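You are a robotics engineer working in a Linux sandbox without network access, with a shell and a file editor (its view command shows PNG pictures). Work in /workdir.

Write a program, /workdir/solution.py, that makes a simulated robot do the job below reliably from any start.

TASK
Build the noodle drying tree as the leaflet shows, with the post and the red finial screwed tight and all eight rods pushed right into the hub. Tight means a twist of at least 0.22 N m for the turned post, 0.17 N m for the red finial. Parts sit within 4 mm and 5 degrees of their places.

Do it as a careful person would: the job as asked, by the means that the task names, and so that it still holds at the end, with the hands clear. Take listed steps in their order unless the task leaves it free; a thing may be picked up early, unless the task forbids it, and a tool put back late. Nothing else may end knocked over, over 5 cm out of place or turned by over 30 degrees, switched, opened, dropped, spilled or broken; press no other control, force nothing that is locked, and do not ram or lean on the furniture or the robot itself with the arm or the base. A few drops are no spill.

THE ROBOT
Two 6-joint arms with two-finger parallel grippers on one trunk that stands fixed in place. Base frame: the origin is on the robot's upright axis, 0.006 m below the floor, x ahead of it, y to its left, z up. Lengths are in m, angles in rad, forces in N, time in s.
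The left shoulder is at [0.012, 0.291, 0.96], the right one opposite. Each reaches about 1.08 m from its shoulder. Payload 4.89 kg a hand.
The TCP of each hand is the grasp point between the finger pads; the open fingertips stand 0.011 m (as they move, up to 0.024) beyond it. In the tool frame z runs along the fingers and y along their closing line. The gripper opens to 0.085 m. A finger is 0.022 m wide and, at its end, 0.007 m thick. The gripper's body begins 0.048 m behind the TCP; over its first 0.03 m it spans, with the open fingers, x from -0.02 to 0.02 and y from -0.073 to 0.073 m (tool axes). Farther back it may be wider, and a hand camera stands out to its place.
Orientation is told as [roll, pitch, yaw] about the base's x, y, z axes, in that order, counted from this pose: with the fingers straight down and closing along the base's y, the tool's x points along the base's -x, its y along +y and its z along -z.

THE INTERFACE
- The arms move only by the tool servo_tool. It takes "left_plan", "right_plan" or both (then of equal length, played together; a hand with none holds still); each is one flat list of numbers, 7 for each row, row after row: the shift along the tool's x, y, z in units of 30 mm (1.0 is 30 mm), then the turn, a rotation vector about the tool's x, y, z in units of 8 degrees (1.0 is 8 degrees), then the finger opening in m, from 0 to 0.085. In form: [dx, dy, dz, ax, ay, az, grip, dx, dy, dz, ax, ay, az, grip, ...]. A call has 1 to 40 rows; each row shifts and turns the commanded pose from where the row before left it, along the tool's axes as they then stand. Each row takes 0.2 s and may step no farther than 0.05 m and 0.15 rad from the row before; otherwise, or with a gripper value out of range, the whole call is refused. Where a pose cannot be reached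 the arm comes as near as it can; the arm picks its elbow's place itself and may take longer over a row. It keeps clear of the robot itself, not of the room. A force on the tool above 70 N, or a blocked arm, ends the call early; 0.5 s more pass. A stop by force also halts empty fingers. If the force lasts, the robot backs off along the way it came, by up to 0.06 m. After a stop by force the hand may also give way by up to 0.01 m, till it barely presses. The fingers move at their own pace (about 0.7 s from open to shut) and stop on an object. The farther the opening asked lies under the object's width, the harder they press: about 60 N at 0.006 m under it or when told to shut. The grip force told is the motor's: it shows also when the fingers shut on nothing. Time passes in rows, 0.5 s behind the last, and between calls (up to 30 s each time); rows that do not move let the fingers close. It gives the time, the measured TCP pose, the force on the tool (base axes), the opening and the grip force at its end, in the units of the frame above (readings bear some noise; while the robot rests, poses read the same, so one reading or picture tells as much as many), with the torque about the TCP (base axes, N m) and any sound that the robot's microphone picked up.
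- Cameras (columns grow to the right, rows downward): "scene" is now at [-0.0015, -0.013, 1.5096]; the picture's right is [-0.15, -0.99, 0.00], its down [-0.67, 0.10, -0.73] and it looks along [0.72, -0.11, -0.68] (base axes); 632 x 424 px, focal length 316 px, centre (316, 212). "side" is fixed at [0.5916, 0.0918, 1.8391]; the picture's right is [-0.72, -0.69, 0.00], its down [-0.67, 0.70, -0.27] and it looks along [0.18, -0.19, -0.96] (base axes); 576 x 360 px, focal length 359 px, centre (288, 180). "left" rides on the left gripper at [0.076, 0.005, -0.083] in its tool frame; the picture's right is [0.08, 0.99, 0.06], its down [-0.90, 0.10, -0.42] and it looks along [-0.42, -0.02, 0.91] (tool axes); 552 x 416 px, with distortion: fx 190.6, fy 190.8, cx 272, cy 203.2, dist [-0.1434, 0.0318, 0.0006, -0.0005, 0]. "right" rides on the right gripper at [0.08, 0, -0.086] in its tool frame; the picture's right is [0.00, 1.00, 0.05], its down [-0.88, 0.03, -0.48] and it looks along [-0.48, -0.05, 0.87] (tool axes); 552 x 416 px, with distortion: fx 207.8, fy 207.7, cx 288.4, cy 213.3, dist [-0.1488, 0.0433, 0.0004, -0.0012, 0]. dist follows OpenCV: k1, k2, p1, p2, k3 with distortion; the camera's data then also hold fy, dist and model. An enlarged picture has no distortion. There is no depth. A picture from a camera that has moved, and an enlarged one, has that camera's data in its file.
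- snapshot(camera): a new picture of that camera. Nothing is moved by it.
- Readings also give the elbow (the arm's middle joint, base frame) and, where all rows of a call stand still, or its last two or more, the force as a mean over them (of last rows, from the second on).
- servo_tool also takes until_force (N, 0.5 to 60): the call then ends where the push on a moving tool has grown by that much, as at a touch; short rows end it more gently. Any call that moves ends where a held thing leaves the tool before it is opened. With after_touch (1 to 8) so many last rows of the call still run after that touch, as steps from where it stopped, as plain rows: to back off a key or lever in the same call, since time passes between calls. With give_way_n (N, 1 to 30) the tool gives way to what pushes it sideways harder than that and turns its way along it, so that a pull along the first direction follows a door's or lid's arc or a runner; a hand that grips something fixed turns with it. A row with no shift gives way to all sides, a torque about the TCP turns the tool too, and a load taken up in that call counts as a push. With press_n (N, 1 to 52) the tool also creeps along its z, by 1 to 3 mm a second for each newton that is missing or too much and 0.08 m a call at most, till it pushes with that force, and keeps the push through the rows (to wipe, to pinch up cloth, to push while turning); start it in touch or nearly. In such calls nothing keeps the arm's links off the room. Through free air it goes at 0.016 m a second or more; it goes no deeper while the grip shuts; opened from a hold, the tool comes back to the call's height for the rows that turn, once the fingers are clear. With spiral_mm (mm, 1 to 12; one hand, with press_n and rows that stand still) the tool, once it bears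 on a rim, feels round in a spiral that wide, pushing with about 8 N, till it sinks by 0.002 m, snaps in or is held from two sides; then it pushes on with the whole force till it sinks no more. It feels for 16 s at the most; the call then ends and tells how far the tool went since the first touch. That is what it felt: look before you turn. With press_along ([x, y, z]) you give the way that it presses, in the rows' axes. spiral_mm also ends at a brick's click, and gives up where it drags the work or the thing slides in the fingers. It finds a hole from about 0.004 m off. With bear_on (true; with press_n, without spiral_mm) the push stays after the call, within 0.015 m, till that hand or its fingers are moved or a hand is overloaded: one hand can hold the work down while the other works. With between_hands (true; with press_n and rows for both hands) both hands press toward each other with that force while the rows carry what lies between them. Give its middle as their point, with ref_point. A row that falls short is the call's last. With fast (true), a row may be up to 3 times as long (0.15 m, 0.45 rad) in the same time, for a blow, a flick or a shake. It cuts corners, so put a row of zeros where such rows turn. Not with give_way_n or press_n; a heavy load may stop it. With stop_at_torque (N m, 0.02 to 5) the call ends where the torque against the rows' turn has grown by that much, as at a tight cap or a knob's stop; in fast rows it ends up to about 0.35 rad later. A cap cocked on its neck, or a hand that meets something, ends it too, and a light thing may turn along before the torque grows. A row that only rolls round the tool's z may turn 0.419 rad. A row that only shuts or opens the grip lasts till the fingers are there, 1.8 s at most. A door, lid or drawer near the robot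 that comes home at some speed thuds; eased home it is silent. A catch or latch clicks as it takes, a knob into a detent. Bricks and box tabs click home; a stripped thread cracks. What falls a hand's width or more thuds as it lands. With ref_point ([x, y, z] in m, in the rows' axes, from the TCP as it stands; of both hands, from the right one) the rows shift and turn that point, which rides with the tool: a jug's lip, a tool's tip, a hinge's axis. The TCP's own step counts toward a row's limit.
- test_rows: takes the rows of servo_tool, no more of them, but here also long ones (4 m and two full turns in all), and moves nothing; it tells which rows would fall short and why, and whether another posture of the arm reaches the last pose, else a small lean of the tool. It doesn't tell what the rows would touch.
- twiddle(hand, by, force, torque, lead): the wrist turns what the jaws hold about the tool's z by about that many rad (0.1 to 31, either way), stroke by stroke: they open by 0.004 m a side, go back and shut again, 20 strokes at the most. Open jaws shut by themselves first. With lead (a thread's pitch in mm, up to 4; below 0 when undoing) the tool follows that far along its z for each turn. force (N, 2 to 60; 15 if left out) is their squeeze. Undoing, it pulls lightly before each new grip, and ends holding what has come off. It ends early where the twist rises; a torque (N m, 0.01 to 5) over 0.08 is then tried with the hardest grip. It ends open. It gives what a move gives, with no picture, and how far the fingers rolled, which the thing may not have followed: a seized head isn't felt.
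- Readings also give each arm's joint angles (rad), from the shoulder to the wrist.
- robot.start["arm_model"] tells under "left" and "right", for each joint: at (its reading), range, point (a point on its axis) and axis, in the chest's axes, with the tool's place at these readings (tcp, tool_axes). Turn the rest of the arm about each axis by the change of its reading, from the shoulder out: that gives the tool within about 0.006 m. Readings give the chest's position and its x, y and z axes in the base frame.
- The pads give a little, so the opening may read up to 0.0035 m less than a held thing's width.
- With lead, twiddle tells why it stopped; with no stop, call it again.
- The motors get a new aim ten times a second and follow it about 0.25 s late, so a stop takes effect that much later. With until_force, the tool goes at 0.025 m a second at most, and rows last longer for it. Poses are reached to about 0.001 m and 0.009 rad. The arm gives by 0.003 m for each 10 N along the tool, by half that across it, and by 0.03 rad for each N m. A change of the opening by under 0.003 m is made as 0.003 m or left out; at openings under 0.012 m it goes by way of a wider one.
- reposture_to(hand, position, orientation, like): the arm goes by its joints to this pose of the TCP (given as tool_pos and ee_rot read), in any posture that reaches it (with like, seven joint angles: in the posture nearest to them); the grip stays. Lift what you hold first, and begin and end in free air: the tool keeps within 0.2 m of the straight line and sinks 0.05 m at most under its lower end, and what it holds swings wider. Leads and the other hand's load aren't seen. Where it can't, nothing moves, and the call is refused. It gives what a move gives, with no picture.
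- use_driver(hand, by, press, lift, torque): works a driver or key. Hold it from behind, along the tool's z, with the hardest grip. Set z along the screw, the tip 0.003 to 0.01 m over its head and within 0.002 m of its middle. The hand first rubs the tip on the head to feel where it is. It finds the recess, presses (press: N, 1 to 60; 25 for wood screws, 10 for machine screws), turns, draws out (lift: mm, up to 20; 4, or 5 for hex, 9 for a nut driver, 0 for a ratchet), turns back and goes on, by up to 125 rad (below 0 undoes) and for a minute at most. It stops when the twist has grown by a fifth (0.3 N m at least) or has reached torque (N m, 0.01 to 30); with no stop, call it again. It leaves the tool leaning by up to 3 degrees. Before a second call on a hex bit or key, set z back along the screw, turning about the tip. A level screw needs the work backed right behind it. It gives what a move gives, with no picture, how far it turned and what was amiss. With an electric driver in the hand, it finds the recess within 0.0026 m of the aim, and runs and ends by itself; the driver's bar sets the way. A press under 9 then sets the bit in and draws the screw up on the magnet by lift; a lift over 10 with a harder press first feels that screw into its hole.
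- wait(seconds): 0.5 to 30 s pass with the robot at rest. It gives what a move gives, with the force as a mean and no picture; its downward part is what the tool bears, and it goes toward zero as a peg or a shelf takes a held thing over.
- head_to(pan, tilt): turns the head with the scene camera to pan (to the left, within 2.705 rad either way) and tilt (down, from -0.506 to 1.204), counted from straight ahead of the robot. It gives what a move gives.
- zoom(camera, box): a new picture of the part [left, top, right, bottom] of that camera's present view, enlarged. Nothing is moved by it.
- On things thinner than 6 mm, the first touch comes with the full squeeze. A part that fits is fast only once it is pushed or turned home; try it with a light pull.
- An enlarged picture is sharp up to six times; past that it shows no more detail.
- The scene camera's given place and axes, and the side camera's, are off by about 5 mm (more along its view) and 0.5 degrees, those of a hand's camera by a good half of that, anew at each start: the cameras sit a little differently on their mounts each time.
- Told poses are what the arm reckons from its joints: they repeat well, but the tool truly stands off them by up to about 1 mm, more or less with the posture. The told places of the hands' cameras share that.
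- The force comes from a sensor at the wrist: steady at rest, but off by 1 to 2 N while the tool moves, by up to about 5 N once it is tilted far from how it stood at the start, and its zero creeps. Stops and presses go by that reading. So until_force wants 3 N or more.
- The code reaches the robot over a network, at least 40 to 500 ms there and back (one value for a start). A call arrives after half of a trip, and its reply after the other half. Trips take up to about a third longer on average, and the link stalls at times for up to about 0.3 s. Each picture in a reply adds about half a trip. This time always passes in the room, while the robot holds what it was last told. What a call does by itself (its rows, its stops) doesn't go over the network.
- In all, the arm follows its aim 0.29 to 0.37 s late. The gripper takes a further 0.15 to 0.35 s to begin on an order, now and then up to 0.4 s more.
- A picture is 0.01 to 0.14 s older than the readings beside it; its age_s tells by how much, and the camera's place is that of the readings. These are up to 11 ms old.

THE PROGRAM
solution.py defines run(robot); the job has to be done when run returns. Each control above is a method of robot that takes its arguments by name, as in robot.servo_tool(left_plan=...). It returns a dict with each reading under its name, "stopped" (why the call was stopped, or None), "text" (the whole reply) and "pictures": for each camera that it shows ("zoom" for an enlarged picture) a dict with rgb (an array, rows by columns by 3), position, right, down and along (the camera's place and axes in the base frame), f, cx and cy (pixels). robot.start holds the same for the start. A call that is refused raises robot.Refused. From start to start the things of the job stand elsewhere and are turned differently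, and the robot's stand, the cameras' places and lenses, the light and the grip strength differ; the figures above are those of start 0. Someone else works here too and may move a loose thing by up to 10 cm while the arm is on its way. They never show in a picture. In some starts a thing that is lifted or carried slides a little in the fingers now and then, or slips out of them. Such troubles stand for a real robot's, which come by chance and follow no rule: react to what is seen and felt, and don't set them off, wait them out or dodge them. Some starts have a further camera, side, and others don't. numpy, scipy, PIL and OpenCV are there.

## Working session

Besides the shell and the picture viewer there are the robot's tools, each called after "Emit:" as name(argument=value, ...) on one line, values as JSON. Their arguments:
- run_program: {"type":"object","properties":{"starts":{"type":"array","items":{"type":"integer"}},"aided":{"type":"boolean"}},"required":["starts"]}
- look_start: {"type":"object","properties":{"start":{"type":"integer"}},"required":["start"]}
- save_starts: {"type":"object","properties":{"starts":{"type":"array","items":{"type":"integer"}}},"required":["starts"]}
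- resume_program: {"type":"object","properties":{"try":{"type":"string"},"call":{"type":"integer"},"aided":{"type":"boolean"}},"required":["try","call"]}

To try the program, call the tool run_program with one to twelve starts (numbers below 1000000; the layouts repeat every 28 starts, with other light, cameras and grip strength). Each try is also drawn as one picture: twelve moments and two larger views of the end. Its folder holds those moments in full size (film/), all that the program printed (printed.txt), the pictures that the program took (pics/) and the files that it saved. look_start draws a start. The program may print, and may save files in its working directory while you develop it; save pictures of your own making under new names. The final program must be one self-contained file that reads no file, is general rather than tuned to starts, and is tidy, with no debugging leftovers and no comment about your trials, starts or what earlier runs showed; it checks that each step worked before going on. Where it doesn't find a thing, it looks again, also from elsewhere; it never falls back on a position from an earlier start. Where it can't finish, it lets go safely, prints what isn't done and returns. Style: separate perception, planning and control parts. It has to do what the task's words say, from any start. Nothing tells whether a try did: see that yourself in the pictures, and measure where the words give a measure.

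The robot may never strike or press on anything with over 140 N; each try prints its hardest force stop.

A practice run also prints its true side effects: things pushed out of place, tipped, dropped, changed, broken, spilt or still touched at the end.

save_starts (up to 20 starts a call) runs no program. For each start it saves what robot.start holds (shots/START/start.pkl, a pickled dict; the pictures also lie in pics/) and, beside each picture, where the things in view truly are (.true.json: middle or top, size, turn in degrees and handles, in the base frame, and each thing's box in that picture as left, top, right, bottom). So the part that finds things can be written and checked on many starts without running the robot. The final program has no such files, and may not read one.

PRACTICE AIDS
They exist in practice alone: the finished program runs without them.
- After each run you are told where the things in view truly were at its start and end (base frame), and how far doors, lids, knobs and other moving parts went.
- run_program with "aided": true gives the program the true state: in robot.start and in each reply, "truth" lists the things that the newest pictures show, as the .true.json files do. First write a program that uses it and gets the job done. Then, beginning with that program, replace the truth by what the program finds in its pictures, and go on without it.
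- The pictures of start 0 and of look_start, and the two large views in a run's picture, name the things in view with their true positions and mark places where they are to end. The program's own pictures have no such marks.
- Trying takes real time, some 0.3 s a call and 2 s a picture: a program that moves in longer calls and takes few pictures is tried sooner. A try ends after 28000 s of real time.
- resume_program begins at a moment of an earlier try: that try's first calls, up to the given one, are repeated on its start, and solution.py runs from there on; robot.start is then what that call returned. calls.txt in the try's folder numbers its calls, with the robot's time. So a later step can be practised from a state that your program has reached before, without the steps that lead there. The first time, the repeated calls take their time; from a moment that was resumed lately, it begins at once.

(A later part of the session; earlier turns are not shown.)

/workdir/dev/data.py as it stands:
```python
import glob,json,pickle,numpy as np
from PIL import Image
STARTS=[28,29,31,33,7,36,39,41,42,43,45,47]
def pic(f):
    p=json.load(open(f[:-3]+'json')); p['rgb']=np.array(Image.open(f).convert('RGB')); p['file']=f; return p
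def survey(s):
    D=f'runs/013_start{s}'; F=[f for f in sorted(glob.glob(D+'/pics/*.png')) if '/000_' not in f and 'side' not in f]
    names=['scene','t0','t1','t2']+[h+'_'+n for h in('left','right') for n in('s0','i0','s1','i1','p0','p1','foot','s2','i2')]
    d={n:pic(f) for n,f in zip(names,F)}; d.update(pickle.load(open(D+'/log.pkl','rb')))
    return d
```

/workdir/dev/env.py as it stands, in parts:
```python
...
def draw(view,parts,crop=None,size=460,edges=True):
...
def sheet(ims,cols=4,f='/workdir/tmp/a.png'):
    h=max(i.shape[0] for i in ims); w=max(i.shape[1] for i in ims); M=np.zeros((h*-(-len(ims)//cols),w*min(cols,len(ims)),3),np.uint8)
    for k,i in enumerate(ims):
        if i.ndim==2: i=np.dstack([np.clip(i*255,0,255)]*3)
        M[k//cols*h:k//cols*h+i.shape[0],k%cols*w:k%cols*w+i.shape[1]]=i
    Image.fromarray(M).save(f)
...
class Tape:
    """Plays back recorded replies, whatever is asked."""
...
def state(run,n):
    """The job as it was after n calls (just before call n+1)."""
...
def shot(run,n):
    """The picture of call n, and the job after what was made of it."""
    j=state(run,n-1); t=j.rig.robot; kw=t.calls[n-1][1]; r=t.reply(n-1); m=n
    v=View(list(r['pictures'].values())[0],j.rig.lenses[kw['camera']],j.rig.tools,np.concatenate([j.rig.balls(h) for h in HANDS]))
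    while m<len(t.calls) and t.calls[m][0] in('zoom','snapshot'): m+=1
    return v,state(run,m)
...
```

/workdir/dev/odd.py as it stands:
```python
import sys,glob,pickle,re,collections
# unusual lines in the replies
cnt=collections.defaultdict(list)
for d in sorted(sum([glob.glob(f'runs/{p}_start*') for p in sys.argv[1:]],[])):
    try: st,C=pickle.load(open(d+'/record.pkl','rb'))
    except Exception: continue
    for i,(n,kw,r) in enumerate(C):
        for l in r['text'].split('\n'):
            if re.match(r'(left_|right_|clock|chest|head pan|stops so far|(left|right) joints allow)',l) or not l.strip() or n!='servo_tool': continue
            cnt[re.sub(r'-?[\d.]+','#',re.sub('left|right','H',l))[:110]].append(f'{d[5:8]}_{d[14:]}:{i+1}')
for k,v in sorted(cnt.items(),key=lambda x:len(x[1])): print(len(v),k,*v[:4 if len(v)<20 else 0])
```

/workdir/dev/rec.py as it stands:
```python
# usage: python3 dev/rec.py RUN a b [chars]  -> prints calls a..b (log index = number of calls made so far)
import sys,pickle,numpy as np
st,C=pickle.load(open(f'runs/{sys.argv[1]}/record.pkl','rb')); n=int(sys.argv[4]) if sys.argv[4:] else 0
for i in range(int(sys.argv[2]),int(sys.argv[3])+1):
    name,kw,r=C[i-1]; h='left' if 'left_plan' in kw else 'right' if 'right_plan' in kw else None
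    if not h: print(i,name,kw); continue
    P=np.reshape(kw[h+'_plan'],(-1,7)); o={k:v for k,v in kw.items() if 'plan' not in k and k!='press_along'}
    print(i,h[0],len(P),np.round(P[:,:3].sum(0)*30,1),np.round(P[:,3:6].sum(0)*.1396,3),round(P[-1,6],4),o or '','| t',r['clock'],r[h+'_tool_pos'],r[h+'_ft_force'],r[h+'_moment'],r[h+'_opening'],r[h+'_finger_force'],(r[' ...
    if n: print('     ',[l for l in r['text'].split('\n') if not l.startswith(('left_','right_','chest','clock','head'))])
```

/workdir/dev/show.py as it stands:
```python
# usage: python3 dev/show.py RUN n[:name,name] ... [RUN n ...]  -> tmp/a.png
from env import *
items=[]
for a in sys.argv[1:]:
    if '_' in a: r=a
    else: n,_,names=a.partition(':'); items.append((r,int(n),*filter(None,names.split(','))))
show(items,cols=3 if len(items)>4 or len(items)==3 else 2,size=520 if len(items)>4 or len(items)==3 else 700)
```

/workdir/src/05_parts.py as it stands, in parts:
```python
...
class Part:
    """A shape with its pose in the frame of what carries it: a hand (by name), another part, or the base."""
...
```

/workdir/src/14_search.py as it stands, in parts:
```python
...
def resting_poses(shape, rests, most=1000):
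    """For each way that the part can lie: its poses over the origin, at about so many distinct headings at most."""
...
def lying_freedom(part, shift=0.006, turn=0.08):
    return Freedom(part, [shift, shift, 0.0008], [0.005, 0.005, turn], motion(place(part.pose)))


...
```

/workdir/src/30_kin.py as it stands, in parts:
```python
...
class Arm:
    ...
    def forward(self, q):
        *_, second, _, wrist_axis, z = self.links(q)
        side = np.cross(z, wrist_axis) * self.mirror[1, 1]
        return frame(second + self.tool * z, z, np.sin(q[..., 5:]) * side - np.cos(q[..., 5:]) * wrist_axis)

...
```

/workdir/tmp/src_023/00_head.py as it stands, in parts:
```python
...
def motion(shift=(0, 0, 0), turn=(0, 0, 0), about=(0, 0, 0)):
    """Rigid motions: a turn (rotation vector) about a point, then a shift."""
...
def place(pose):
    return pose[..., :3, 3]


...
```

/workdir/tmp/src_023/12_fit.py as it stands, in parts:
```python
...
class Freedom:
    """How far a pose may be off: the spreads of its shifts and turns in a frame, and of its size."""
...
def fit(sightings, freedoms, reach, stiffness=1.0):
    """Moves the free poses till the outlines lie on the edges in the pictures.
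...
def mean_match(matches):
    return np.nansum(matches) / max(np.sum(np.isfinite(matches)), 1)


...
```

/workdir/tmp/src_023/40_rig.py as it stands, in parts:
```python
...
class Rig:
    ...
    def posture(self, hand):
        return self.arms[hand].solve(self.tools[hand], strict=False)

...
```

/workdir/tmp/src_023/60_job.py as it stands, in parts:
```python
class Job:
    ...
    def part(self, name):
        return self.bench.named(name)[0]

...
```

Emit:
run_program(starts=[84,85,86,87,88,89,90,91], aided=true)

```text
start 84: the program ran to its end; ended at 1944 s after 725 calls; force stops 0; side effects: none; picture: runs/025_start84/film.png
truly, at the start (base frame, m): marble foot middle [0.792, -0.066, 0.76], turned 105.0 degrees; eight-sided hub middle [0.978, -0.265, 0.767], turned -57.0 degrees; drying rod middle [0.921, 0.318, 0.769], turned 101.0 degrees; drying rod middle [0.929, 0.277, 0.769], turned 101.0 degrees; drying rod middle [0.937, 0.235, 0.769], turned 101.0 degrees; drying rod middle [0.944, 0.195, 0.769], turned 101.0 degrees; drying rod middle [0.779, -0.415, 0.769], turned 103.0 degrees; drying rod middle [0.789, -0.455, 0.769], turned 103.0 degrees; drying rod middle [0.796, -0.477, 0.769], turned 103.0 degrees; drying rod middle [0.808, -0.535, 0.769], turned 103.0 degrees; turned post middle [1.067, 0.089, 0.764], turned -145.0 degrees; red finial middle [0.792, -0.237, 0.76], turned -178.0 degrees; rod rest middle [0.793, -0.474, 0.758], turned -77.0 degrees; post block middle [0.964, 0.091, 0.758], turned -153.0 degrees; rod rest middle [0.933, 0.256, 0.758], turned -79.0 degrees
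truly, at the end (base frame, m): marble foot middle [0.792, -0.066, 0.76], turned 105.0 degrees; eight-sided hub middle [0.792, -0.066, 0.94], turned -33.0 degrees; drying rod middle [0.772, 0.031, 0.929], turned -169.0 degrees; drying rod middle [0.887, -0.045, 0.929], turned 102.0 degrees; drying rod middle [0.696, -0.087, 0.93], turned -78.0 degrees; drying rod middle [0.843, 0.017, 0.929], turned -41.0 degrees; drying rod middle [0.71, -0.012, 0.93], turned -123.0 degrees; drying rod middle [0.74, -0.148, 0.93], turned -33.0 degrees; drying rod middle [0.813, -0.161, 0.93], turned 13.0 degrees; drying rod middle [0.875, -0.117, 0.93], turned 59.0 degrees; turned post middle [0.792, -0.066, 0.867], turned -168.0 degrees; red finial middle [0.792, -0.066, 0.975], turned -96.0 degrees
The noodle drying tree is built.
calls 725 cpu 342 MB 393

start 85: the program ran to its end; ended at 562 s after 286 calls; force stops 0; side effects: tree hub was dropped, not set down; picture: runs/025_start85/film.png
truly, at the start (base frame, m): marble foot middle [0.706, 0.196, 0.755], turned 71.0 degrees; eight-sided hub middle [0.916, -0.033, 0.762], turned 154.0 degrees; drying rod middle [0.867, 0.487, 0.764], turned 121.0 degrees; drying rod middle [0.889, 0.45, 0.764], turned 121.0 degrees; drying rod middle [0.91, 0.415, 0.764], turned 121.0 degrees; drying rod middle [0.932, 0.378, 0.764], turned -59.0 degrees; drying rod middle [0.758, -0.226, 0.764], turned 78.0 degrees; drying rod middle [0.749, -0.268, 0.764], turned 78.0 degrees; drying rod middle [0.741, -0.308, 0.764], turned 78.0 degrees; drying rod middle [0.732, -0.35, 0.764], turned 78.0 degrees; turned post middle [0.957, 0.208, 0.758], turned 124.0 degrees; red finial middle [0.817, 0.015, 0.755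], turned 125.0 degrees; rod rest middle [0.745, -0.288, 0.753], turned -102.0 degrees
truly, at the end (base frame, m): marble foot middle [0.706, 0.196, 0.755], turned 71.0 degrees; eight-sided hub middle [0.761, 0.138, 0.791], turned -138.0 degrees; drying rod middle [0.867, 0.487, 0.764], turned 121.0 degrees; drying rod middle [0.889, 0.45, 0.764], turned 121.0 degrees; drying rod middle [0.91, 0.415, 0.764], turned 121.0 degrees; drying rod middle [0.932, 0.378, 0.764], turned -59.0 degrees; drying rod middle [0.758, -0.226, 0.764], turned 78.0 degrees; drying rod middle [0.749, -0.268, 0.764], turned 78.0 degrees; drying rod middle [0.741, -0.308, 0.764], turned 78.0 degrees; drying rod middle [0.732, -0.35, 0.764], turned 78.0 degrees; turned post middle [0.706, 0.196, 0.867], turned 3.0 degrees; red finial middle [0.817, 0.015, 0.755], turned 125.0 degrees
Stopped because no hand can get at the hub. Not done: putting the hub on the post, screwing the finial on, pushing rod 1 in, pushing rod 2 in, pushing rod 3 in, pushing rod 4 in, pushing rod 5 in, pushing rod 6 in, pushing rod 7 in, pushing rod 8 in, checking the rods.
calls 286 cpu 52 MB 405

start 86: the program ran to its end; ended at 1267 s after 606 calls; force stops 0; side effects: none; picture: runs/025_start86/film.png
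truly, at the start (base frame, m): marble foot middle [0.757, 0.001, 0.755], turned 163.0 degrees; eight-sided hub middle [0.988, -0.148, 0.761], turned -156.0 degrees; drying rod middle [0.93, 0.425, 0.763], turned 49.0 degrees; drying rod middle [0.903, 0.394, 0.763], turned 49.0 degrees; drying rod middle [0.876, 0.363, 0.763], turned 49.0 degrees; drying rod middle [0.849, 0.332, 0.763], turned 49.0 degrees; drying rod middle [0.848, -0.34, 0.763], turned 126.0 degrees; drying rod middle [0.872, -0.373, 0.763], turned 126.0 degrees; drying rod middle [0.895, -0.404, 0.763], turned 126.0 degrees; drying rod middle [0.921, -0.439, 0.763], turned 126.0 degrees; turned post middle [1.021, 0.071, 0.758], turned 64.0 degrees; red finial middle [0.784, -0.178, 0.755], turned 27.0 degrees; chilli sauce bottle middle [0.632, -0.384, 0.826], turned 68.0 degrees; rod rest middle [0.884, -0.389, 0.753], turned -54.0 degrees
truly, at the end (base frame, m): marble foot middle [0.757, 0.002, 0.755], turned 161.0 degrees; eight-sided hub middle [0.756, 0.002, 0.934], turned -80.0 degrees; drying rod middle [0.812, 0.081, 0.924], turned 147.0 degrees; drying rod middle [0.74, 0.098, 0.923], turned 10.0 degrees; drying rod middle [0.678, 0.059, 0.923], turned 53.0 degrees; drying rod middle [0.773, -0.094, 0.924], turned -170.0 degrees; drying rod middle [0.836, -0.054, 0.923], turned -125.0 degrees; drying rod middle [0.852, 0.017, 0.923], turned -82.0 degrees; drying rod middle [0.7, -0.078, 0.924], turned 145.0 degrees; drying rod middle [0.661, -0.016, 0.923], turned -79.0 degrees; turned post middle [0.757, 0.002, 0.861], turned -92.0 degrees; red finial middle [0.757, 0.002, 0.969], turned -109.0 degrees; chilli sauce bottle middle [0.632, -0.384, 0.826], turned 68.0 degrees
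The noodle drying tree is built.
calls 606 cpu 80 MB 408

start 87: the program ran to its end; ended at 584 s after 277 calls; force stops 0; side effects: tree knob on the floor; picture: runs/025_start87/film.png
truly, at the start (base frame, m): marble foot middle [0.828, 0.031, 0.752], turned -110.0 degrees; eight-sided hub middle [0.882, -0.15, 0.759], turned -89.0 degrees; drying rod middle [0.768, 0.38, 0.761], turned 119.0 degrees; drying rod middle [0.789, 0.342, 0.761], turned 119.0 degrees; drying rod middle [0.81, 0.304, 0.761], turned 119.0 degrees; drying rod middle [0.831, 0.265, 0.761], turned -61.0 degrees; drying rod middle [0.712, -0.25, 0.761], turned 106.0 degrees; drying rod middle [0.724, -0.292, 0.761], turned 106.0 degrees; drying rod middle [0.736, -0.333, 0.761], turned 106.0 degrees; drying rod middle [0.748, -0.375, 0.761], turned 106.0 degrees; turned post middle [1.038, 0.275, 0.756], turned 123.0 degrees; red finial middle [0.795, -0.179, 0.752], turned 19.0 degrees; rod rest middle [0.799, 0.323, 0.749], turned -61.0 degrees; rod rest middle [0.73, -0.311, 0.749], turned -74.0 degrees; post block middle [0.992, 0.219, 0.749], turned -54.0 degrees
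truly, at the end (base frame, m): marble foot middle [0.828, 0.031, 0.752], turned -111.0 degrees; eight-sided hub middle [0.828, 0.031, 0.941], turned -150.0 degrees; drying rod middle [0.767, 0.381, 0.761], turned 119.0 degrees; drying rod middle [0.788, 0.343, 0.761], turned 119.0 degrees; drying rod middle [0.809, 0.305, 0.761], turned 119.0 degrees; drying rod middle [0.853, 0.755, 0.743], turned 144.0 degrees; drying rod middle [0.712, -0.25, 0.761], turned 106.0 degrees; drying rod middle [0.724, -0.292, 0.761], turned 106.0 degrees; drying rod middle [0.736, -0.333, 0.761], turned 106.0 degrees; drying rod middle [0.748, -0.375, 0.761], turned 106.0 degrees; turned post middle [0.828, 0.031, 0.865], turned -69.0 degrees; red finial middle [0.253, 0.002, 0.016], turned -26.0 degrees; rod rest middle [0.798, 0.324, 0.749], turned -61.0 degrees; rod rest middle [0.73, -0.311, 0.749], turned -74.0 degrees
Stopped because a move of the left hand was refused: row 1 steps farther than a row can; nothing moved. Not done: screwing the finial on, pushing rod 1 in, pushing rod 2 in, pushing rod 3 in, pushing rod 4 in, pushing rod 5 in, pushing rod 6 in, pushing rod 7 in, pushing rod 8 in, checking the rods.
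calls 268 cpu 27 MB 398

start 88: the program ran to its end; ended at 1137 s after 531 calls; force stops 0; side effects: none; picture: runs/025_start88/film.png
truly, at the start (base frame, m): marble foot middle [0.723, 0.13, 0.762], turned 128.0 degrees; eight-sided hub middle [0.973, -0.061, 0.768], turned -86.0 degrees; drying rod middle [0.783, 0.43, 0.77], turned 109.0 degrees; drying rod middle [0.796, 0.391, 0.77], turned 109.0 degrees; drying rod middle [0.81, 0.352, 0.77], turned 109.0 degrees; drying rod middle [0.824, 0.313, 0.77], turned 109.0 degrees; drying rod middle [0.838, -0.241, 0.77], turned 71.0 degrees; drying rod middle [0.824, -0.28, 0.77], turned 71.0 degrees; drying rod middle [0.811, -0.319, 0.77], turned 71.0 degrees; drying rod middle [0.798, -0.358, 0.77], turned 71.0 degrees; turned post middle [0.96, 0.206, 0.765], turned -99.0 degrees; red finial middle [0.719, -0.071, 0.762], turned 20.0 degrees; rod rest middle [0.818, -0.299, 0.759], turned -109.0 degrees; potato masher middle [0.636, 0.515, 0.882], turned -72.0 degrees
truly, at the end (base frame, m): marble foot middle [0.723, 0.13, 0.762], turned 129.0 degrees; eight-sided hub middle [0.723, 0.13, 0.942], turned 175.0 degrees; drying rod middle [0.647, 0.068, 0.931], turned -51.0 degrees; drying rod middle [0.798, 0.192, 0.932], turned -48.0 degrees; drying rod middle [0.714, 0.033, 0.931], turned -5.0 degrees; drying rod middle [0.785, 0.056, 0.931], turned -140.0 degrees; drying rod middle [0.732, 0.227, 0.931], turned 176.0 degrees; drying rod middle [0.82, 0.123, 0.931], turned -91.0 degrees; drying rod middle [0.661, 0.206, 0.931], turned -141.0 degrees; drying rod middle [0.625, 0.14, 0.931], turned -96.0 degrees; turned post middle [0.723, 0.13, 0.869], turned 117.0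 degrees; red finial middle [0.723, 0.13, 0.976], turned -73.0 degrees; potato masher middle [0.636, 0.515, 0.882], turned -72.0 degrees
The noodle drying tree is built.
calls 531 cpu 131 MB 397

start 89: the program ran to its end; ended at 1483 s after 641 calls; force stops 0; side effects: none; picture: runs/025_start89/film.png
truly, at the start (base frame, m): marble foot middle [0.803, 0.069, 0.756], turned 174.0 degrees; eight-sided hub middle [0.956, -0.112, 0.762], turned 140.0 degrees; drying rod middle [0.985, 0.423, 0.764], turned 60.0 degrees; drying rod middle [0.965, 0.388, 0.764], turned 60.0 degrees; drying rod middle [0.945, 0.354, 0.764], turned 60.0 degrees; drying rod middle [0.924, 0.317, 0.764], turned 60.0 degrees; drying rod middle [0.938, -0.252, 0.764], turned -78.0 degrees; drying rod middle [0.946, -0.292, 0.764], turned 102.0 degrees; drying rod middle [0.954, -0.33, 0.764], turned 102.0 degrees; drying rod middle [0.963, -0.372, 0.764], turned 102.0 degrees; turned post middle [1.028, 0.1, 0.759], turned 45.0 degrees; red finial middle [0.837, -0.125, 0.756], turned -67.0 degrees; post block middle [0.947, 0.142, 0.779], turned -87.0 degrees
truly, at the end (base frame, m): marble foot middle [0.805, 0.072, 0.756], turned 171.0 degrees; eight-sided hub middle [0.804, 0.072, 0.934], turned 163.0 degrees; drying rod middle [0.89, 0.117, 0.924], turned 119.0 degrees; drying rod middle [0.833, 0.165, 0.924], turned 164.0 degrees; drying rod middle [0.759, 0.158, 0.924], turned -153.0 degrees; drying rod middle [0.718, 0.027, 0.924], turned 120.0 degrees; drying rod middle [0.775, -0.02, 0.924], turned 162.0 degrees; drying rod middle [0.849, -0.014, 0.925], turned 28.0 degrees; drying rod middle [0.712, 0.101, 0.924], turned -107.0 degrees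; drying rod middle [0.897, 0.044, 0.924], turned 73.0 degrees; turned post middle [0.805, 0.072, 0.862], turned -126.0 degrees; red finial middle [0.805, 0.072, 0.969], turned 74.0 degrees
The noodle drying tree is built.
calls 641 cpu 77 MB 386

start 90: the program ran to its end; ended at 1344 s after 639 calls; force stops 0; side effects: none; picture: runs/025_start90/film.png
truly, at the start (base frame, m): marble foot middle [0.674, 0.004, 0.747], turned -158.0 degrees; eight-sided hub middle [0.903, -0.089, 0.754], turned -175.0 degrees; drying rod middle [0.838, 0.359, 0.756], turned 100.0 degrees; drying rod middle [0.846, 0.316, 0.756], turned 100.0 degrees; drying rod middle [0.853, 0.275, 0.756], turned 100.0 degrees; drying rod middle [0.861, 0.23, 0.756], turned 100.0 degrees; drying rod middle [0.654, -0.31, 0.756], turned 112.0 degrees; drying rod middle [0.67, -0.35, 0.756], turned 112.0 degrees; drying rod middle [0.686, -0.389, 0.756], turned 112.0 degrees; drying rod middle [0.702, -0.429, 0.756], turned 112.0 degrees; turned post middle [0.951, 0.03, 0.76], turned -122.0 degrees; red finial middle [0.719, -0.18, 0.747], turned -11.0 degrees; rod rest middle [0.678, -0.369, 0.745], turned -68.0 degrees; tonic water can middle [0.881, -0.342, 0.79], turned 138.0 degrees; rod rest middle [0.849, 0.296, 0.745], turned -80.0 degrees; post block middle [0.897, 0.121, 0.744], turned -47.0 degrees
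truly, at the end (base frame, m): marble foot middle [0.674, 0.004, 0.747], turned -158.0 degrees; eight-sided hub middle [0.674, 0.003, 0.938], turned -141.0 degrees; drying rod middle [0.61, 0.085, 0.927], turned -142.0 degrees; drying rod middle [0.571, 0.014, 0.927], turned -96.0 degrees; drying rod middle [0.754, 0.068, 0.927], turned -50.0 degrees; drying rod middle [0.777, -0.008, 0.927], turned 84.0 degrees; drying rod middle [0.738, -0.078, 0.927], turned 41.0 degrees; drying rod middle [0.592, -0.061, 0.927], turned -51.0 degrees; drying rod middle [0.662, -0.101, 0.927], turned -7.0 degrees; drying rod middle [0.686, 0.106, 0.927], turned -6.0 degrees; turned post middle [0.674, 0.004, 0.861], turned 12.0 degrees; red finial middle [0.674, 0.004, 0.975], turned -176.0 degrees
The noodle drying tree is built.
calls 639 cpu 167 MB 402

start 91: the program ran to its end; ended at 549 s after 271 calls; force stops 0; side effects: none; picture: runs/025_start91/film.png
truly, at the start (base frame, m): marble foot middle [0.735, 0.192, 0.747], turned -83.0 degrees; eight-sided hub middle [0.9, -0.022, 0.754], turned 36.0 degrees; drying rod middle [0.731, 0.472, 0.756], turned 54.0 degrees; drying rod middle [0.707, 0.439, 0.756], turned 54.0 degrees; drying rod middle [0.68, 0.401, 0.756], turned 54.0 degrees; drying rod middle [0.656, 0.368, 0.756], turned 54.0 degrees; drying rod middle [0.731, -0.122, 0.756], turned -86.0 degrees; drying rod middle [0.733, -0.166, 0.756], turned 94.0 degrees; drying rod middle [0.736, -0.209, 0.756], turned 94.0 degrees; drying rod middle [0.739, -0.253, 0.756], turned -86.0 degrees; turned post middle [0.911, 0.479, 0.751], turned 110.0 degrees; red finial middle [0.745, 0.062, 0.747], turned 67.0 degrees; rod rest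 middle [0.734, -0.186, 0.745], turned -86.0 degrees; rod rest middle [0.694, 0.42, 0.745], turned -126.0 degrees; chick peas tin middle [0.545, 0.606, 0.786], turned 25.0 degrees; post block middle [0.864, 0.394, 0.744], turned -22.0 degrees
truly, at the end (base frame, m): marble foot middle [0.735, 0.192, 0.747], turned -83.0 degrees; eight-sided hub middle [0.841, 0.009, 0.761], turned -8.0 degrees; drying rod middle [0.731, 0.472, 0.756], turned 54.0 degrees; drying rod middle [0.707, 0.439, 0.756], turned 54.0 degrees; drying rod middle [0.68, 0.401, 0.756], turned 54.0 degrees; drying rod middle [0.656, 0.368, 0.756], turned 54.0 degrees; drying rod middle [0.731, -0.122, 0.756], turned -86.0 degrees; drying rod middle [0.733, -0.166, 0.756], turned 94.0 degrees; drying rod middle [0.736, -0.209, 0.756], turned 94.0 degrees; drying rod middle [0.739, -0.253, 0.756], turned -86.0 degrees; turned post middle [0.735, 0.192, 0.86], turned 68.0 degrees; red finial middle [0.74, 0.044, 0.747], turned 54.0 degrees
Stopped because no hand can get at the hub. Not done: putting the hub on the post, screwing the finial on, pushing rod 1 in, pushing rod 2 in, pushing rod 3 in, pushing rod 4 in, pushing rod 5 in, pushing rod 6 in, pushing rod 7 in, pushing rod 8 in, checking the rods.
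calls 271 cpu 43 MB 408
```

```bash
cd /workdir && for s in 84 85 86 87 88 89 90 91; do echo "== $s"; grep -h "CHAOS\|found again\|TROUBLE\|OUT OF" runs/025_start$s/log.txt | grep -v "TROUBLE the held thing left" | sed 's/stopped in row.*hand): //' | cut -c1-120 | uniq -f1 | head -24; done; python3 dev/odd.py 025 | head -8
```

```text
== 84
[54] CHAOS drop post 3 [ 0.95 -0.01  0.95]
[68] found again? post [ 1.025 -0.036  0.764] [-0.786 -0.618 -0.011] 0.9552
[166] CHAOS drop hub 0 [ 0.941 -0.258  0.961]
[180] found again? hub [ 0.963 -0.245  0.767] [0.001 0.001 1.   ] 0.9388
[209] CHAOS drop finial 0 [ 0.802 -0.221  0.868]
[225] found again? finial [ 0.715 -0.256  0.761] [-0.053  0.021 -0.998] 0.9361
[388] CHAOS drop rod 2 [0.875 0.187 0.965]
[404] found again? rod [0.956 0.223 0.725] [ 0.984  0.17  -0.049] 0.8913
[409] TROUBLE the fingers met something beside the rod
[470] CHAOS drop rod 15 [ 0.733 -0.03   1.146]
[486] found again? rod [1.011 0.136 0.756] [-0.611  0.791  0.036] 0.9554
[549] TROUBLE the fingers met something beside the rod
[620] TROUBLE no hand can get at the rod
[626] found again? rod [0.901 0.205 0.769] [ 0.966  0.22  -0.138] 1
[631] TROUBLE the fingers met something beside the rod
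== 85
[52] CHAOS drop post 9 [0.85  0.221 0.924]
[66] found again? post [0.98  0.177 0.76 ] [ 0.771  0.637 -0.013] 0.5856
[73] found again? post [0.977 0.179 0.762] [ 0.763  0.646 -0.003] 0.8611
[190] CHAOS drop hub 7 [0.711 0.161 1.102]
[204] found again? hub [0.76  0.138 0.774] [-0.01  -0.005 -1.   ] 0.9938
[204] TROUBLE no hand can get at the hub
[217] found again? hub [0.76  0.138 0.774] [-0.01  -0.006 -1.   ] 0.9904
[217] TROUBLE no hand can get at the hub
[222] found again? hub [0.761 0.138 0.774] [-0.011 -0.004 -1.   ] 0.9904
[222] TROUBLE no hand can get at the hub
[227] found again? hub [0.76  0.138 0.774] [-0.01  -0.006 -1.   ] 0.9937
[227] TROUBLE no hand can get at the hub
[240] found again? hub [0.761 0.138 0.774] [-0.013  0.007 -1.   ] 0.9966
[240] TROUBLE no hand can get at the hub
[245] found again? hub [0.76  0.138 0.774] [-0.019 -0.006 -1.   ] 0.894
[245] TROUBLE no hand can get at the hub
[250] found again? hub [0.76  0.138 0.774] [-0.008 -0.003 -1.   ] 0.9903
[250] TROUBLE no hand can get at the hub
[263] found again? hub [0.761 0.138 0.774] [-0.025  0.001 -1.   ] 0.9831
[263] TROUBLE no hand can get at the hub
[268] found again? hub [0.76  0.137 0.774] [-0.02  -0.016 -1.   ] 0.8109
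[268] TROUBLE no hand can get at the hub
[273] found again? hub [0.76  0.138 0.774] [-0.009 -0.003 -1.   ] 0.9935
[273] TROUBLE no hand can get at the hub
== 86
[52] CHAOS drop post 4 [ 0.814 -0.054  1.04 ]
[66] found again? post [0.895 0.029 0.758] [ 0.509  0.861 -0.021] 0.9156
[173] CHAOS drop hub 0 [ 0.933 -0.125  0.952]
[187] found again? hub [ 0.998 -0.125  0.762] [0.011 0.017 1.   ] 0.7394
[216] CHAOS drop finial 13 [ 0.784 -0.09   0.994]
[232] found again? finial [ 0.64  -0.223  0.76 ] [-0.855  0.512 -0.083] 0.828
[440] CHAOS drop rod 1 [0.854 0.258 0.896]
[456] found again? rod [0.842 0.286 0.75 ] [-0.286  0.957  0.041] 0.9138
[509] CHAOS drop rod 5 [0.901 0.192 1.01 ]
[525] found again? rod [0.893 0.168 0.75 ] [0.924 0.382 0.002] 0.8421
== 87
[53] CHAOS drop post 6 [0.905 0.234 0.918]
[67] found again? post [0.922 0.283 0.753] [ 0.714  0.699 -0.038] 0.8122
[158] CHAOS drop hub 1 [ 0.874 -0.099  0.954]
[172] found again? hub [ 0.881 -0.121  0.759] [0.002 0.006 1.   ] 0.9434
[201] CHAOS drop finial 1 [ 0.746 -0.176  0.97 ]
[217] found again? finial [ 0.772 -0.063  0.758] [ 0.216  0.018 -0.976] 0.8516
[228] TROUBLE the right hand does not see the finial that it is offered
[263] OUT OF REACH
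[267] TROUBLE a move of the left hand was refused: row 1 steps farther than a row can; nothing moved
== 88
[52] CHAOS drop post 7 [0.854 0.141 0.884]
[66] found again? post [1.062 0.125 0.767] [-0.01  -1.    -0.014] 0.9475
[178] CHAOS drop hub 4 [0.786 0.062 1.054]
[192] found again? hub [ 0.788 -0.037  0.769] [-0.001  0.001  1.   ] 0.9868
[355] CHAOS drop rod 5 [ 0.874 -0.005  0.947]
[371] found again? rod [ 0.872 -0.062  0.754] [0.916 0.401 0.001] 0.9928
[426] CHAOS drop rod 10 [0.783 0.199 1.041]
[442] found again? rod [0.916 0.26  0.754] [0.995 0.101 0.002] 0.9936
== 89
[52] CHAOS drop post 3 [ 0.835 -0.055  1.007]
[66] found again? post [ 0.984 -0.     0.756] [ 0.713  0.7   -0.039] 0.7397
[82] TROUBLE the left hand did not get hold of the post
[224] CHAOS drop finial 6 [ 0.803 -0.002  1.002]
[240] found again? finial [ 0.754 -0.097  0.756] [-0.067  0.004 -0.998] 0.8926
[357] CHAOS drop rod 7 [0.836 0.135 1.065]
[373] found again? rod [0.831 0.124 0.775] [-0.546  0.838 -0.003] 0.9921
[442] CHAOS drop rod 4 [ 0.908 -0.268  0.988]
[458] found again? rod [ 0.898 -0.352  0.762] [-0.837  0.497 -0.231] 0.8384
[463] TROUBLE the fingers met something beside the rod
== 90
[66] CHAOS drop post 3 [0.892 0.01  0.847]
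[80] found again? post [0.856 0.022 0.753] [-0.861  0.508 -0.02 ] 0.952
[168] CHAOS drop hub 4 [ 0.742 -0.006  1.074]
[182] found again? hub [0.827 0.004 0.756] [0.006 0.008 1.   ] 0.959
[212] CHAOS drop finial 9 [ 0.687 -0.142  1.058]
[233] found again? finial [0.646 0.239 0.751] [-0.897  0.442  0.006] 0.9138
[386] CHAOS drop rod 8 [0.751 0.126 0.999]
[402] found again? rod [0.727 0.087 0.767] [ 0.562  0.778 -0.28 ] 0.6308
[405] found again? rod [0.751 0.09  0.742] [ 0.381  0.924 -0.027] 0.6993
[414] CHAOS drop rod 5 [ 0.752 -0.1    0.985]
[430] found again? rod [ 0.741 -0.174  0.74 ] [0.821 0.57  0.001] 0.9921
[541] TROUBLE the rod has moved
== 91
[53] CHAOS drop post 7 [0.898 0.307 0.88 ]
[67] found again? post [0.879 0.263 0.751] [-0.931  0.364 -0.016] 0.9243
[175] CHAOS drop hub 6 [0.747 0.133 1.105]
[189] found again? hub [0.841 0.011 0.761] [-0.303  0.5   -0.811] 0.9676
[189] TROUBLE no hand can get at the hub
[202] found again? hub [0.84  0.011 0.761] [-0.303  0.5   -0.811] 0.9667
[202] TROUBLE no hand can get at the hub
[207] found again? hub [0.841 0.011 0.761] [-0.301  0.5   -0.812] 0.9667
[207] TROUBLE no hand can get at the hub
[212] found again? hub [0.841 0.01  0.761] [-0.303  0.501 -0.811] 0.953
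[212] TROUBLE no hand can get at the hub
[225] found again? hub [0.841 0.011 0.761] [-0.301  0.5   -0.812] 0.9694
[225] TROUBLE no hand can get at the hub
[230] found again? hub [0.841 0.01  0.761] [-0.303  0.501 -0.811] 0.9504
[230] TROUBLE no hand can get at the hub
[235] found again? hub [0.842 0.009 0.76 ] [-0.302  0.502 -0.81 ] 0.7584
[235] TROUBLE no hand can get at the hub
[248] found again? hub [0.841 0.011 0.761] [-0.304  0.5   -0.811] 0.9557
[248] TROUBLE no hand can get at the hub
[253] found again? hub [0.84  0.011 0.761] [-0.302  0.5   -0.811] 0.9667
[253] TROUBLE no hand can get at the hub
[258] found again? hub [0.841 0.011 0.761] [-0.302  0.5   -0.812] 0.9694
[258] TROUBLE no hand can get at the hub
[271] found again? hub [0.841 0.011 0.761] [-0.302  0.5   -0.812] 0.9614
1 H hand out of reach, approached as far as the arm can: row # (row #: the arm would meet the other arm; short b 025_87:263
2 heard: thud, thud 025_84:469 025_87:267
3 the H tool went since the first touch: [#, #, #] 025_86:249 025_90:251 025_91:84
3 stopped in row # (H hand): it sank and bears again, or is held from two sides; the commanded pose is now the m 025_86:249 025_90:251 025_91:84
13 stopped in row # (H hand): the torque grew by the amount asked; the commanded pose is now the measured one 025_84:117 025_84:302 025_85:128 025_86:116
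23 heard: thud
179 stopped in row # (H hand): the force on the tool changed by as much as was asked; the commanded pose now lies 
```

```bash
cd /workdir && dev/lg 025_start87 217 270 190; python3 dev/rec.py 025_start87 260 268 | cut -c1-220; python3 dev/show.py 025_start87 219 224 226 228
```

```text
[217] found again? finial [ 0.772 -0.063  0.758] [ 0.216  0.018 -0.976] 0.8516
[217] take finial left cost 12.77 at [ 0.    -0.    -0.011] [-0.  0.  1.] tool [ 0.216  0.018 -0.976]
[219] lying finial 0.9038 [-0.139 -0.598 -0.015]
[221] reach left [-0.138 -0.6   -0.015] [ 0.89  -0.177  0.274] None
[222] closed 0.001199 29.1 [-0.1 -0.1  0.1]
[224] held finial 0.6959 [-2.1  0.2  3.5] [-0.008 -0.181 -0.001]
[224] mounting cost inf [-0.097 -0.152  0.984]
[226] held finial 0.6959 [ 0.46  -0.723  0.09 ] [-0.003 -0.011 -0.   ]
[226] take finial right cost 11.33 at [0.006 0.003 0.008] [-0.687 -0.397 -0.609] tool [-0.202  0.895 -0.397]
[228] TROUBLE the right hand does not see the finial that it is offered
[236] inspect [0.984 1.    1.    0.914] [0.829 0.032 0.752]
[236] offsets -0.0/-0.1 -0.0/-0.1
[236] mounting cost inf [-0.084 -0.125  0.989]
[238] held finial 0.6994 [-1.9 -1.6 -0.2] [ 0.     0.034 -0.   ]
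[238] take finial right cost 11.33 at [0.006 0.003 0.008] [-0.687 -0.397 -0.609] tool [-0.247  0.884 -0.397]
[240] TROUBLE the right hand does not see the finial that it is offered
[240] mounting cost inf [-0.084 -0.122  0.989]
[243] held finial 0.6936 [-1.6 -2.2  0.6] [-0.001 -0.002 -0.001]
[243] take finial right cost 11.28 at [0.006 0.003 0.008] [-0.686 -0.399 -0.609] tool [-0.228  0.888 -0.4  ]
[245] TROUBLE the right hand does not see the finial that it is offered
[245] mounting cost inf [-0.089 -0.13   0.987]
[248] held finial 0.7076 [-1.5 -2.2  0.4] [-0.    0.01 -0.  ]
[248] take finial right cost 11.27 at [0.006 0.003 0.008] [-0.685 -0.4   -0.609] tool [-0.23   0.888 -0.399]
[250] TROUBLE the right hand does not see the finial that it is offered
[258] inspect [0.984 1.    1.    0.925] [0.829 0.032 0.752]
[258] offsets -0.0/-0.2 -0.0/-0.1
[258] mounting cost inf [-0.085 -0.127  0.988]
[260] held finial 0.7414 [-1.6 -1.9 -0.1] [-0.001  0.017 -0.002]
[260] take finial right cost 11.3 at [0.006 0.003 0.008] [-0.685 -0.401 -0.609] tool [-0.236  0.886 -0.399]
[262] TROUBLE the right hand does not see the finial that it is offered
[262] route left (0 2 13 1) [0.  2.2 0.7] 309
[263] OUT OF REACH
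[267] TROUBLE a move of the left hand was refused: row 1 steps farther than a row can; nothing moved
[267] TROUBLE a move of the left hand was refused: row 1 steps farther than a row can; nothing moved
[267] TROUBLE a move of the left hand was refused: row 1 steps farther than a row can; nothing moved
[267] TROUBLE a move of the left hand was refused: row 1 steps farther than a row can; nothing moved
[267] TROUBLE a move of the left hand was refused: row 1 steps farther than a row can; nothing moved
[267] TROUBLE a move of the left hand was refused: row 1 steps farther than a row can; nothing moved
260 zoom {'camera': 'left', 'box': [202, 188, 353, 301]}
261 r 16 [-73.  324.8 183.7] [-0.68   0.838  1.385] 0.0725  | t 556.0 [0.6728, -0.0542, 1.1384] [2.1, -1.6, -2.5] [0.28, 0.12, 0.36] 0.0724 0.0 
262 zoom {'camera': 'right', 'box': [235, 189, 327, 258]}
263 l 17 [ 29.3 -56.9 294. ] [1.047 0.155 0.142] 0.0295  | t 561.0 [0.6846, -0.0305, 0.8466] [0.4, 0.6, 0.7] [-0.1, 0.06, -0.02] 0.0387 28.3 
264 l 27 [ 8.  21.6 48.5] [0.055 0.018 0.023] 0.0295 {'until_force': 4} | t 567.2 [0.6859, -0.0315, 0.8431] [0.1, 0.2, 0.5] [-0.05, 0.02, -0.01] 0.0387 28.8 
265 l 27 [ 7.7 24.1 47.4] [0.055 0.018 0.023] 0.0295 {'until_force': 4} | t 573.4 [0.6859, -0.0315, 0.8431] [-0.1, 0.3, 0.4] [-0.05, -0.01, 0.0] 0.0387 29.1 
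266 l 3 [0. 0. 0.] [ 0. -0. -0.] 0.0497  | t 575.2 [0.6859, -0.0316, 0.8431] [0.0, 0.3, 0.3] [-0.06, -0.01, -0.01] 0.0501 0.1 
267 l 10 [ -14.5  -47.6 -131.7] [-0.101 -0.035 -0.041] 0.0497  | t 578.0 [0.6398, 0.0226, 0.9643] [0.1, 0.3, -0.1] [-0.06, -0.01, -0.03] 0.0501 0.1 
268 r 16 [  55.7 -322.4 -196.6] [ 0.684 -0.839 -1.382] 0.0725  | t 583.2 [0.4597, -0.3782, 1.2103] [-0.8, 0.3, 0.0] [-0.04, -0.09, 0.01] 0.0724 0.1 
```

View /workdir/tmp/a.png

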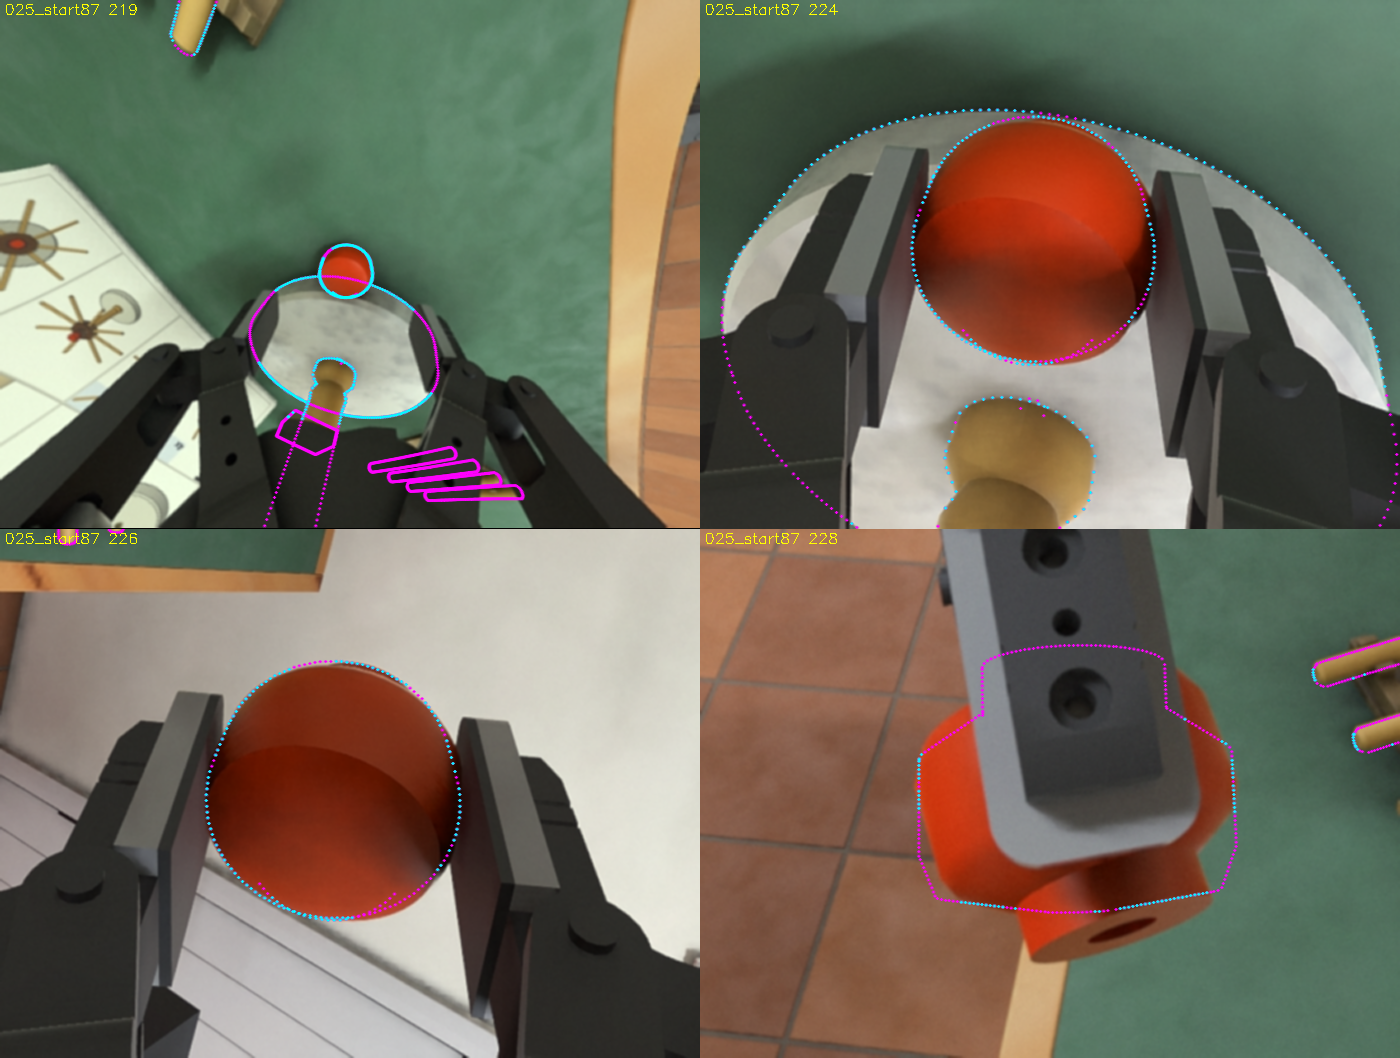

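```bash
cd /workdir && python3 - <<'E'
import sys; sys.path.insert(0,'dev')
from env import *
j=state('025_start87',267); t=j.rig.robot
for n in (263,264,265,267): print(n,[l for l in t.calls[n-1][2]['text'].split('\n') if not l.startswith(('right','chest','head','clock','left_ft','left_m','left_o','left_f','left_t'))], t.calls[n-1][2]['stopped'])
q=j.rig.posture('left'); print(q, j.rig.arms['left'].forward(q), j.rig.tools['left'])
print(list(t.calls[262][2].keys()))
E
dev/lg 025_start84 225 250 150; dev/lg 025_start89 240 262 150
```

```text
263 ['left_ee_rot: [0.103, 0.118, -2.845]', 'left_joint angles: [0.452, 0.742, 0.0, 1.377, 2.274, 1.576, -2.402]', 'left_elbow: [0.3152, 0.2892, 1.274]', 'left hand out of reach, approached as far as the arm can: row 13 (row 13: the arm would meet the other arm; short by 0.03 m and 0.122 rad)', "left joints allow a turn about the tool's z of: [0.524, -5.411]"] None
264 ['left_ee_rot: [0.103, 0.119, -2.85]', 'left_joint angles: [0.452, 0.749, 0.0, 1.372, 2.278, 1.574, -2.403]', 'left_elbow: [0.3169, 0.287, 1.2711]', "left joints allow a turn about the tool's z of: [0.524, -5.411]"] None
265 ['left_ee_rot: [0.103, 0.119, -2.85]', 'left_joint angles: [0.452, 0.749, 0.0, 1.372, 2.278, 1.574, -2.403]', 'left_elbow: [0.3169, 0.287, 1.2711]', "left joints allow a turn about the tool's z of: [0.524, -5.411]"] None
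267 ['left_ee_rot: [0.204, 0.082, -2.812]', 'left_joint angles: [0.374, 0.445, 0.0, 1.552, 2.19, 1.468, -2.436]', 'left_elbow: [0.2281, 0.3471, 1.3439]', "left joints allow a turn about the tool's z of: [0.524, -5.411]", 'heard: thud, thud'] None
[ 0.373   0.446   1.5516  2.192   1.4678 -2.4374] [[ 0.943   0.3012  0.1415  0.6398]
 [ 0.3226 -0.9319 -0.1657  0.0226]
 [ 0.0819  0.2019 -0.976   0.9643]
 [ 0.      0.      0.      1.    ]] [[ 0.943   0.3012  0.1415  0.6398]
 [ 0.3226 -0.9319 -0.1657  0.0226]
 [ 0.0819  0.2019 -0.976   0.9643]
 [ 0.      0.      0.      1.    ]]
['stopped', 'text', 'clock', 'left_tool_pos', 'left_ee_rot', 'left_ft_force', 'left_moment', 'left_opening', 'left_finger_force', 'left_joint angles', 'left_elbow', 'left hand out of reach, approached as far as the arm can', 'right_tool_pos', 'right_ee_rot', 'right_ft_force', 'right_moment', 'right_opening', 'right_finger_force', 'right_joint angles', 'right_elbow', "left joints allow a turn about the tool's z of", 'chest position', 'chest axes', 'head pan, tilt', 'truth', 'pictures']
[225] found again? finial [ 0.715 -0.256  0.761] [-0.053  0.021 -0.998] 0.9361
[225] take finial right cost 13.3 at [ 0.     0.    -0.014] [-0. -0.  1.] tool [-0.053  0.021 -0.998]
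[227] lying finial 0.9942 [-0.106  0.613 -0.006]
[229] reach right [-0.106  0.613 -0.006] [-0.134  0.274  0.831] None
[230] closed -0.0002788 45.8 [-0.6  0.   2.8]
[232] held finial 0.8333 [-0.501  0.644  1.194] [0.006 0.018 0.   ]
[232] mounting cost inf [-0.019 -0.003  1.   ]
[234] held finial 0.8533 [-0.577  0.188  0.998] [-0.     0.024 -0.   ]
[234] take finial left cost 11.36 at [ 0.002 -0.007  0.008] [-0.205  0.766 -0.609] tool [-0.343 -0.856 -0.386]
[238] reach left [ 1.  -1.8  1.8] [-0.911  0.339  1.065] None
[239] closed -0.0002788 46.1 [2.  1.9 2. ]
[242] held finial 0.9658 [ 0.593 -0.134  0.636] [ 0.015  0.075 -0.017]
[242] mounting cost 3.306 [ 0.65  -0.527 -0.548]
[245] tree [1.    0.968 0.981] [-0.673 -0.623 -0.689]
[246] held finial 0.9185 [-0.527 -0.138  0.179] [ 0.001 -0.002 -0.001]
[249] joint [0.884 0.771 0.988 0.979] [-0.586  0.753 -0.17 ] [-0.041  0.199  0.135] [ 0.     0.003 -0.001]
[240] found again? finial [ 0.754 -0.097  0.756] [-0.067  0.004 -0.998] 0.8926
[240] take finial right cost 13.3 at [ 0.     0.    -0.014] [-0. -0.  1.] tool [-0.067  0.004 -0.998]
[242] lying finial 0.994 [ 0.013 -0.177 -0.008]
[244] reach right [ 0.014 -0.178 -0.008] [-0.31  -0.231  0.13 ] None
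[245] closed -0.0002768 85.1 [1.  0.9 0.4]
[247] held finial 0.7935 [-0.7  0.8  1.9] [-0.     0.019  0.   ]
[247] mounting cost inf [-0.015 -0.011  1.   ]
[249] held finial 0.7744 [-0.254 -0.728  0.103] [ 0.003  0.004 -0.   ]
[249] take finial left cost 11.44 at [-0.001  0.007  0.008] [ 0.069 -0.79  -0.609] tool [-0.304 -0.874 -0.379]
[253] reach left [-0.962 -0.904  0.663] [ 0.502  0.449 -0.079] None
[254] closed 0.0004232 82.8 [-1.1  4.5  0.5]
[257] held finial 0.9404 [-0.5  0.6  1.6] [-0.041  0.017  0.059]
[257] mounting cost 3.022 [ 0.741 -0.313 -0.593]
[260] tree [1.    0.943 0.987] [0.896 0.02  1.051]
[261] held finial 0.9114 [-0.522 -0.134  0.228] [-0.001 -0.001  0.002]
```

```bash
cd /workdir && python3 - <<'E'
import sys; sys.path.insert(0,'dev')
from env import *
ims=[]
for run,n in (('025_start84',225),('025_start87',217),('025_start89',240),('025_start86',232),('025_start90',233)):
    t=Tape(run); pics=[i+1 for i in range(n-8,n) if t.calls[i][0]=='zoom'][-2:]
    (v1,_),(v2,_)=[shot(run,k) for k in pics]; j=state(run,n); p=j.part('finial'); sh=p.shape
    tr=[x for x in t.calls[pics[1]-1][2]['truth'] if 'finial' in x['name']]
    print(run,pics,[t.calls[k-1][1]['camera'] for k in pics],place(p.pose),j.bench.table.height,tr and list(tr[0].values())[1:3])
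    for poses,rest in zip(resting_poses(sh,sh.kind.rests,12),sh.kind.rests):
        out=[]
        for tight in (1,0):
            ms=[]
            for pose in poses:
                q=Part(sh,motion((*place(p.pose)[:2],j.bench.table.height))@pose)
                m=fit([(q,v1),(q,v2)],[lying_freedom(q,turn=.2) if tight else Freedom(q,.003,.15,motion(place(q.pose)))],.005); ms.append((mean_match(m),m,q.pose[2,3]-j.bench.table.height))
            out.append(max(ms,key=lambda x:x[0]))
        print('  ',rest,*[f'{a:.2f} {b} z {c*1000:.1f};' for a,b,c in out])
    ims+=[draw(v,[p],True,300,False) for v in (v1,v2)]
sheet(ims,4)
E
```

```text
025_start84 [222, 224] ['scene', 'right'] [ 0.715  -0.2561  0.7613] 0.7473174464947067 [[0.715, -0.256, 0.76], [0.036, 0.036, 0.028]]
   (0, 15) 0.79 [0.6647 0.9226] z 9.9; 0.92 [0.8764 0.9718] z 8.9;
   (50, 17.3) 0.74 [0.6833 0.788 ] z 10.7; 0.87 [0.9338 0.7989] z 9.9;
   (90, 19) 0.69 [0.8728 0.5084] z 12.3; 0.73 [0.9879 0.4748] z 12.1;
   (180, 15) 0.95 [0.9419 0.9524] z 13.9; 0.95 [0.936  0.9595] z 13.9;
025_start87 [214, 216] ['scene', 'right'] [ 0.7723 -0.0629  0.7575] 0.7374787909265176 [[0.773, -0.064, 0.752], [0.038, 0.038, 0.03]]
   (0, 15) 0.74 [0.8966 0.5909] z 15.4; 0.74 [0.8951 0.5909] z 15.7;
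   (50, 17.3) 0.73 [0.7778 0.6871] z 16.9; 0.75 [0.7792 0.7127] z 16.8;
   (90, 19) 0.61 [0.75   0.4748] z 16.6; 0.66 [0.7182 0.6037] z 18.9;
   (180, 15) 0.50 [0.4663 0.5374] z 18.9; 0.80 [0.7955 0.7973] z 20.2;
025_start89 [237, 239] ['scene', 'right'] [ 0.7541 -0.0967  0.7559] 0.7419748102869801 [[0.755, -0.097, 0.756], [0.035, 0.035, 0.028]]
   (0, 15) 0.72 [0.6279 0.8182] z 9.4; 0.87 [0.8483 0.8896] z 8.7;
   (50, 17.3) 0.77 [0.75   0.7956] z 10.0; 0.83 [0.7368 0.9167] z 9.5;
   (90, 19) 0.61 [0.7977 0.4184] z 12.2; 0.78 [0.8046 0.7557] z 9.9;
   (180, 15) 0.81 [0.936  0.6892] z 14.2; 0.89 [0.9939 0.7838] z 13.9;
025_start86 [229, 231] ['scene', 'right'] [ 0.6401 -0.2226  0.76  ] 0.7418833716714434 [[0.64, -0.223, 0.759], [0.035, 0.035, 0.028]]
   (0, 15) 0.51 [0.7143 0.3032] z 14.5; 0.53 [0.8249 0.2252] z 16.0;
   (50, 17.3) 0.62 [0.8742 0.3568] z 15.0; 0.71 [0.5767 0.8491] z 18.6;
   (90, 19) 0.74 [0.7744 0.6987] z 18.7; 0.81 [0.7256 0.9025] z 18.1;
   (180, 15) 0.44 [0.7529 0.1267] z 16.8; 0.63 [0.9818 0.2828] z 20.1;
025_start90 [232, 233] ['left', 'scene'] [0.6456 0.2395 0.7513] 0.7336791668774373 [[0.645, 0.24, 0.751], [0.038, 0.038, 0.03]]
   (0, 15) 0.44 [0.2803 0.6044] z 14.5; 0.44 [0.2785 0.6056] z 14.4;
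   (50, 17.3) 0.55 [0.5193 0.5838] z 17.9; 0.57 [0.5611 0.5756] z 18.0;
   (90, 19) 0.91 [0.8583 0.9653] z 17.6; 0.91 [0.8625 0.9652] z 17.6;
   (180, 15) 0.36 [0.2292 0.4943] z 19.2; 0.46 [0.3158 0.608 ] z 20.4;
```

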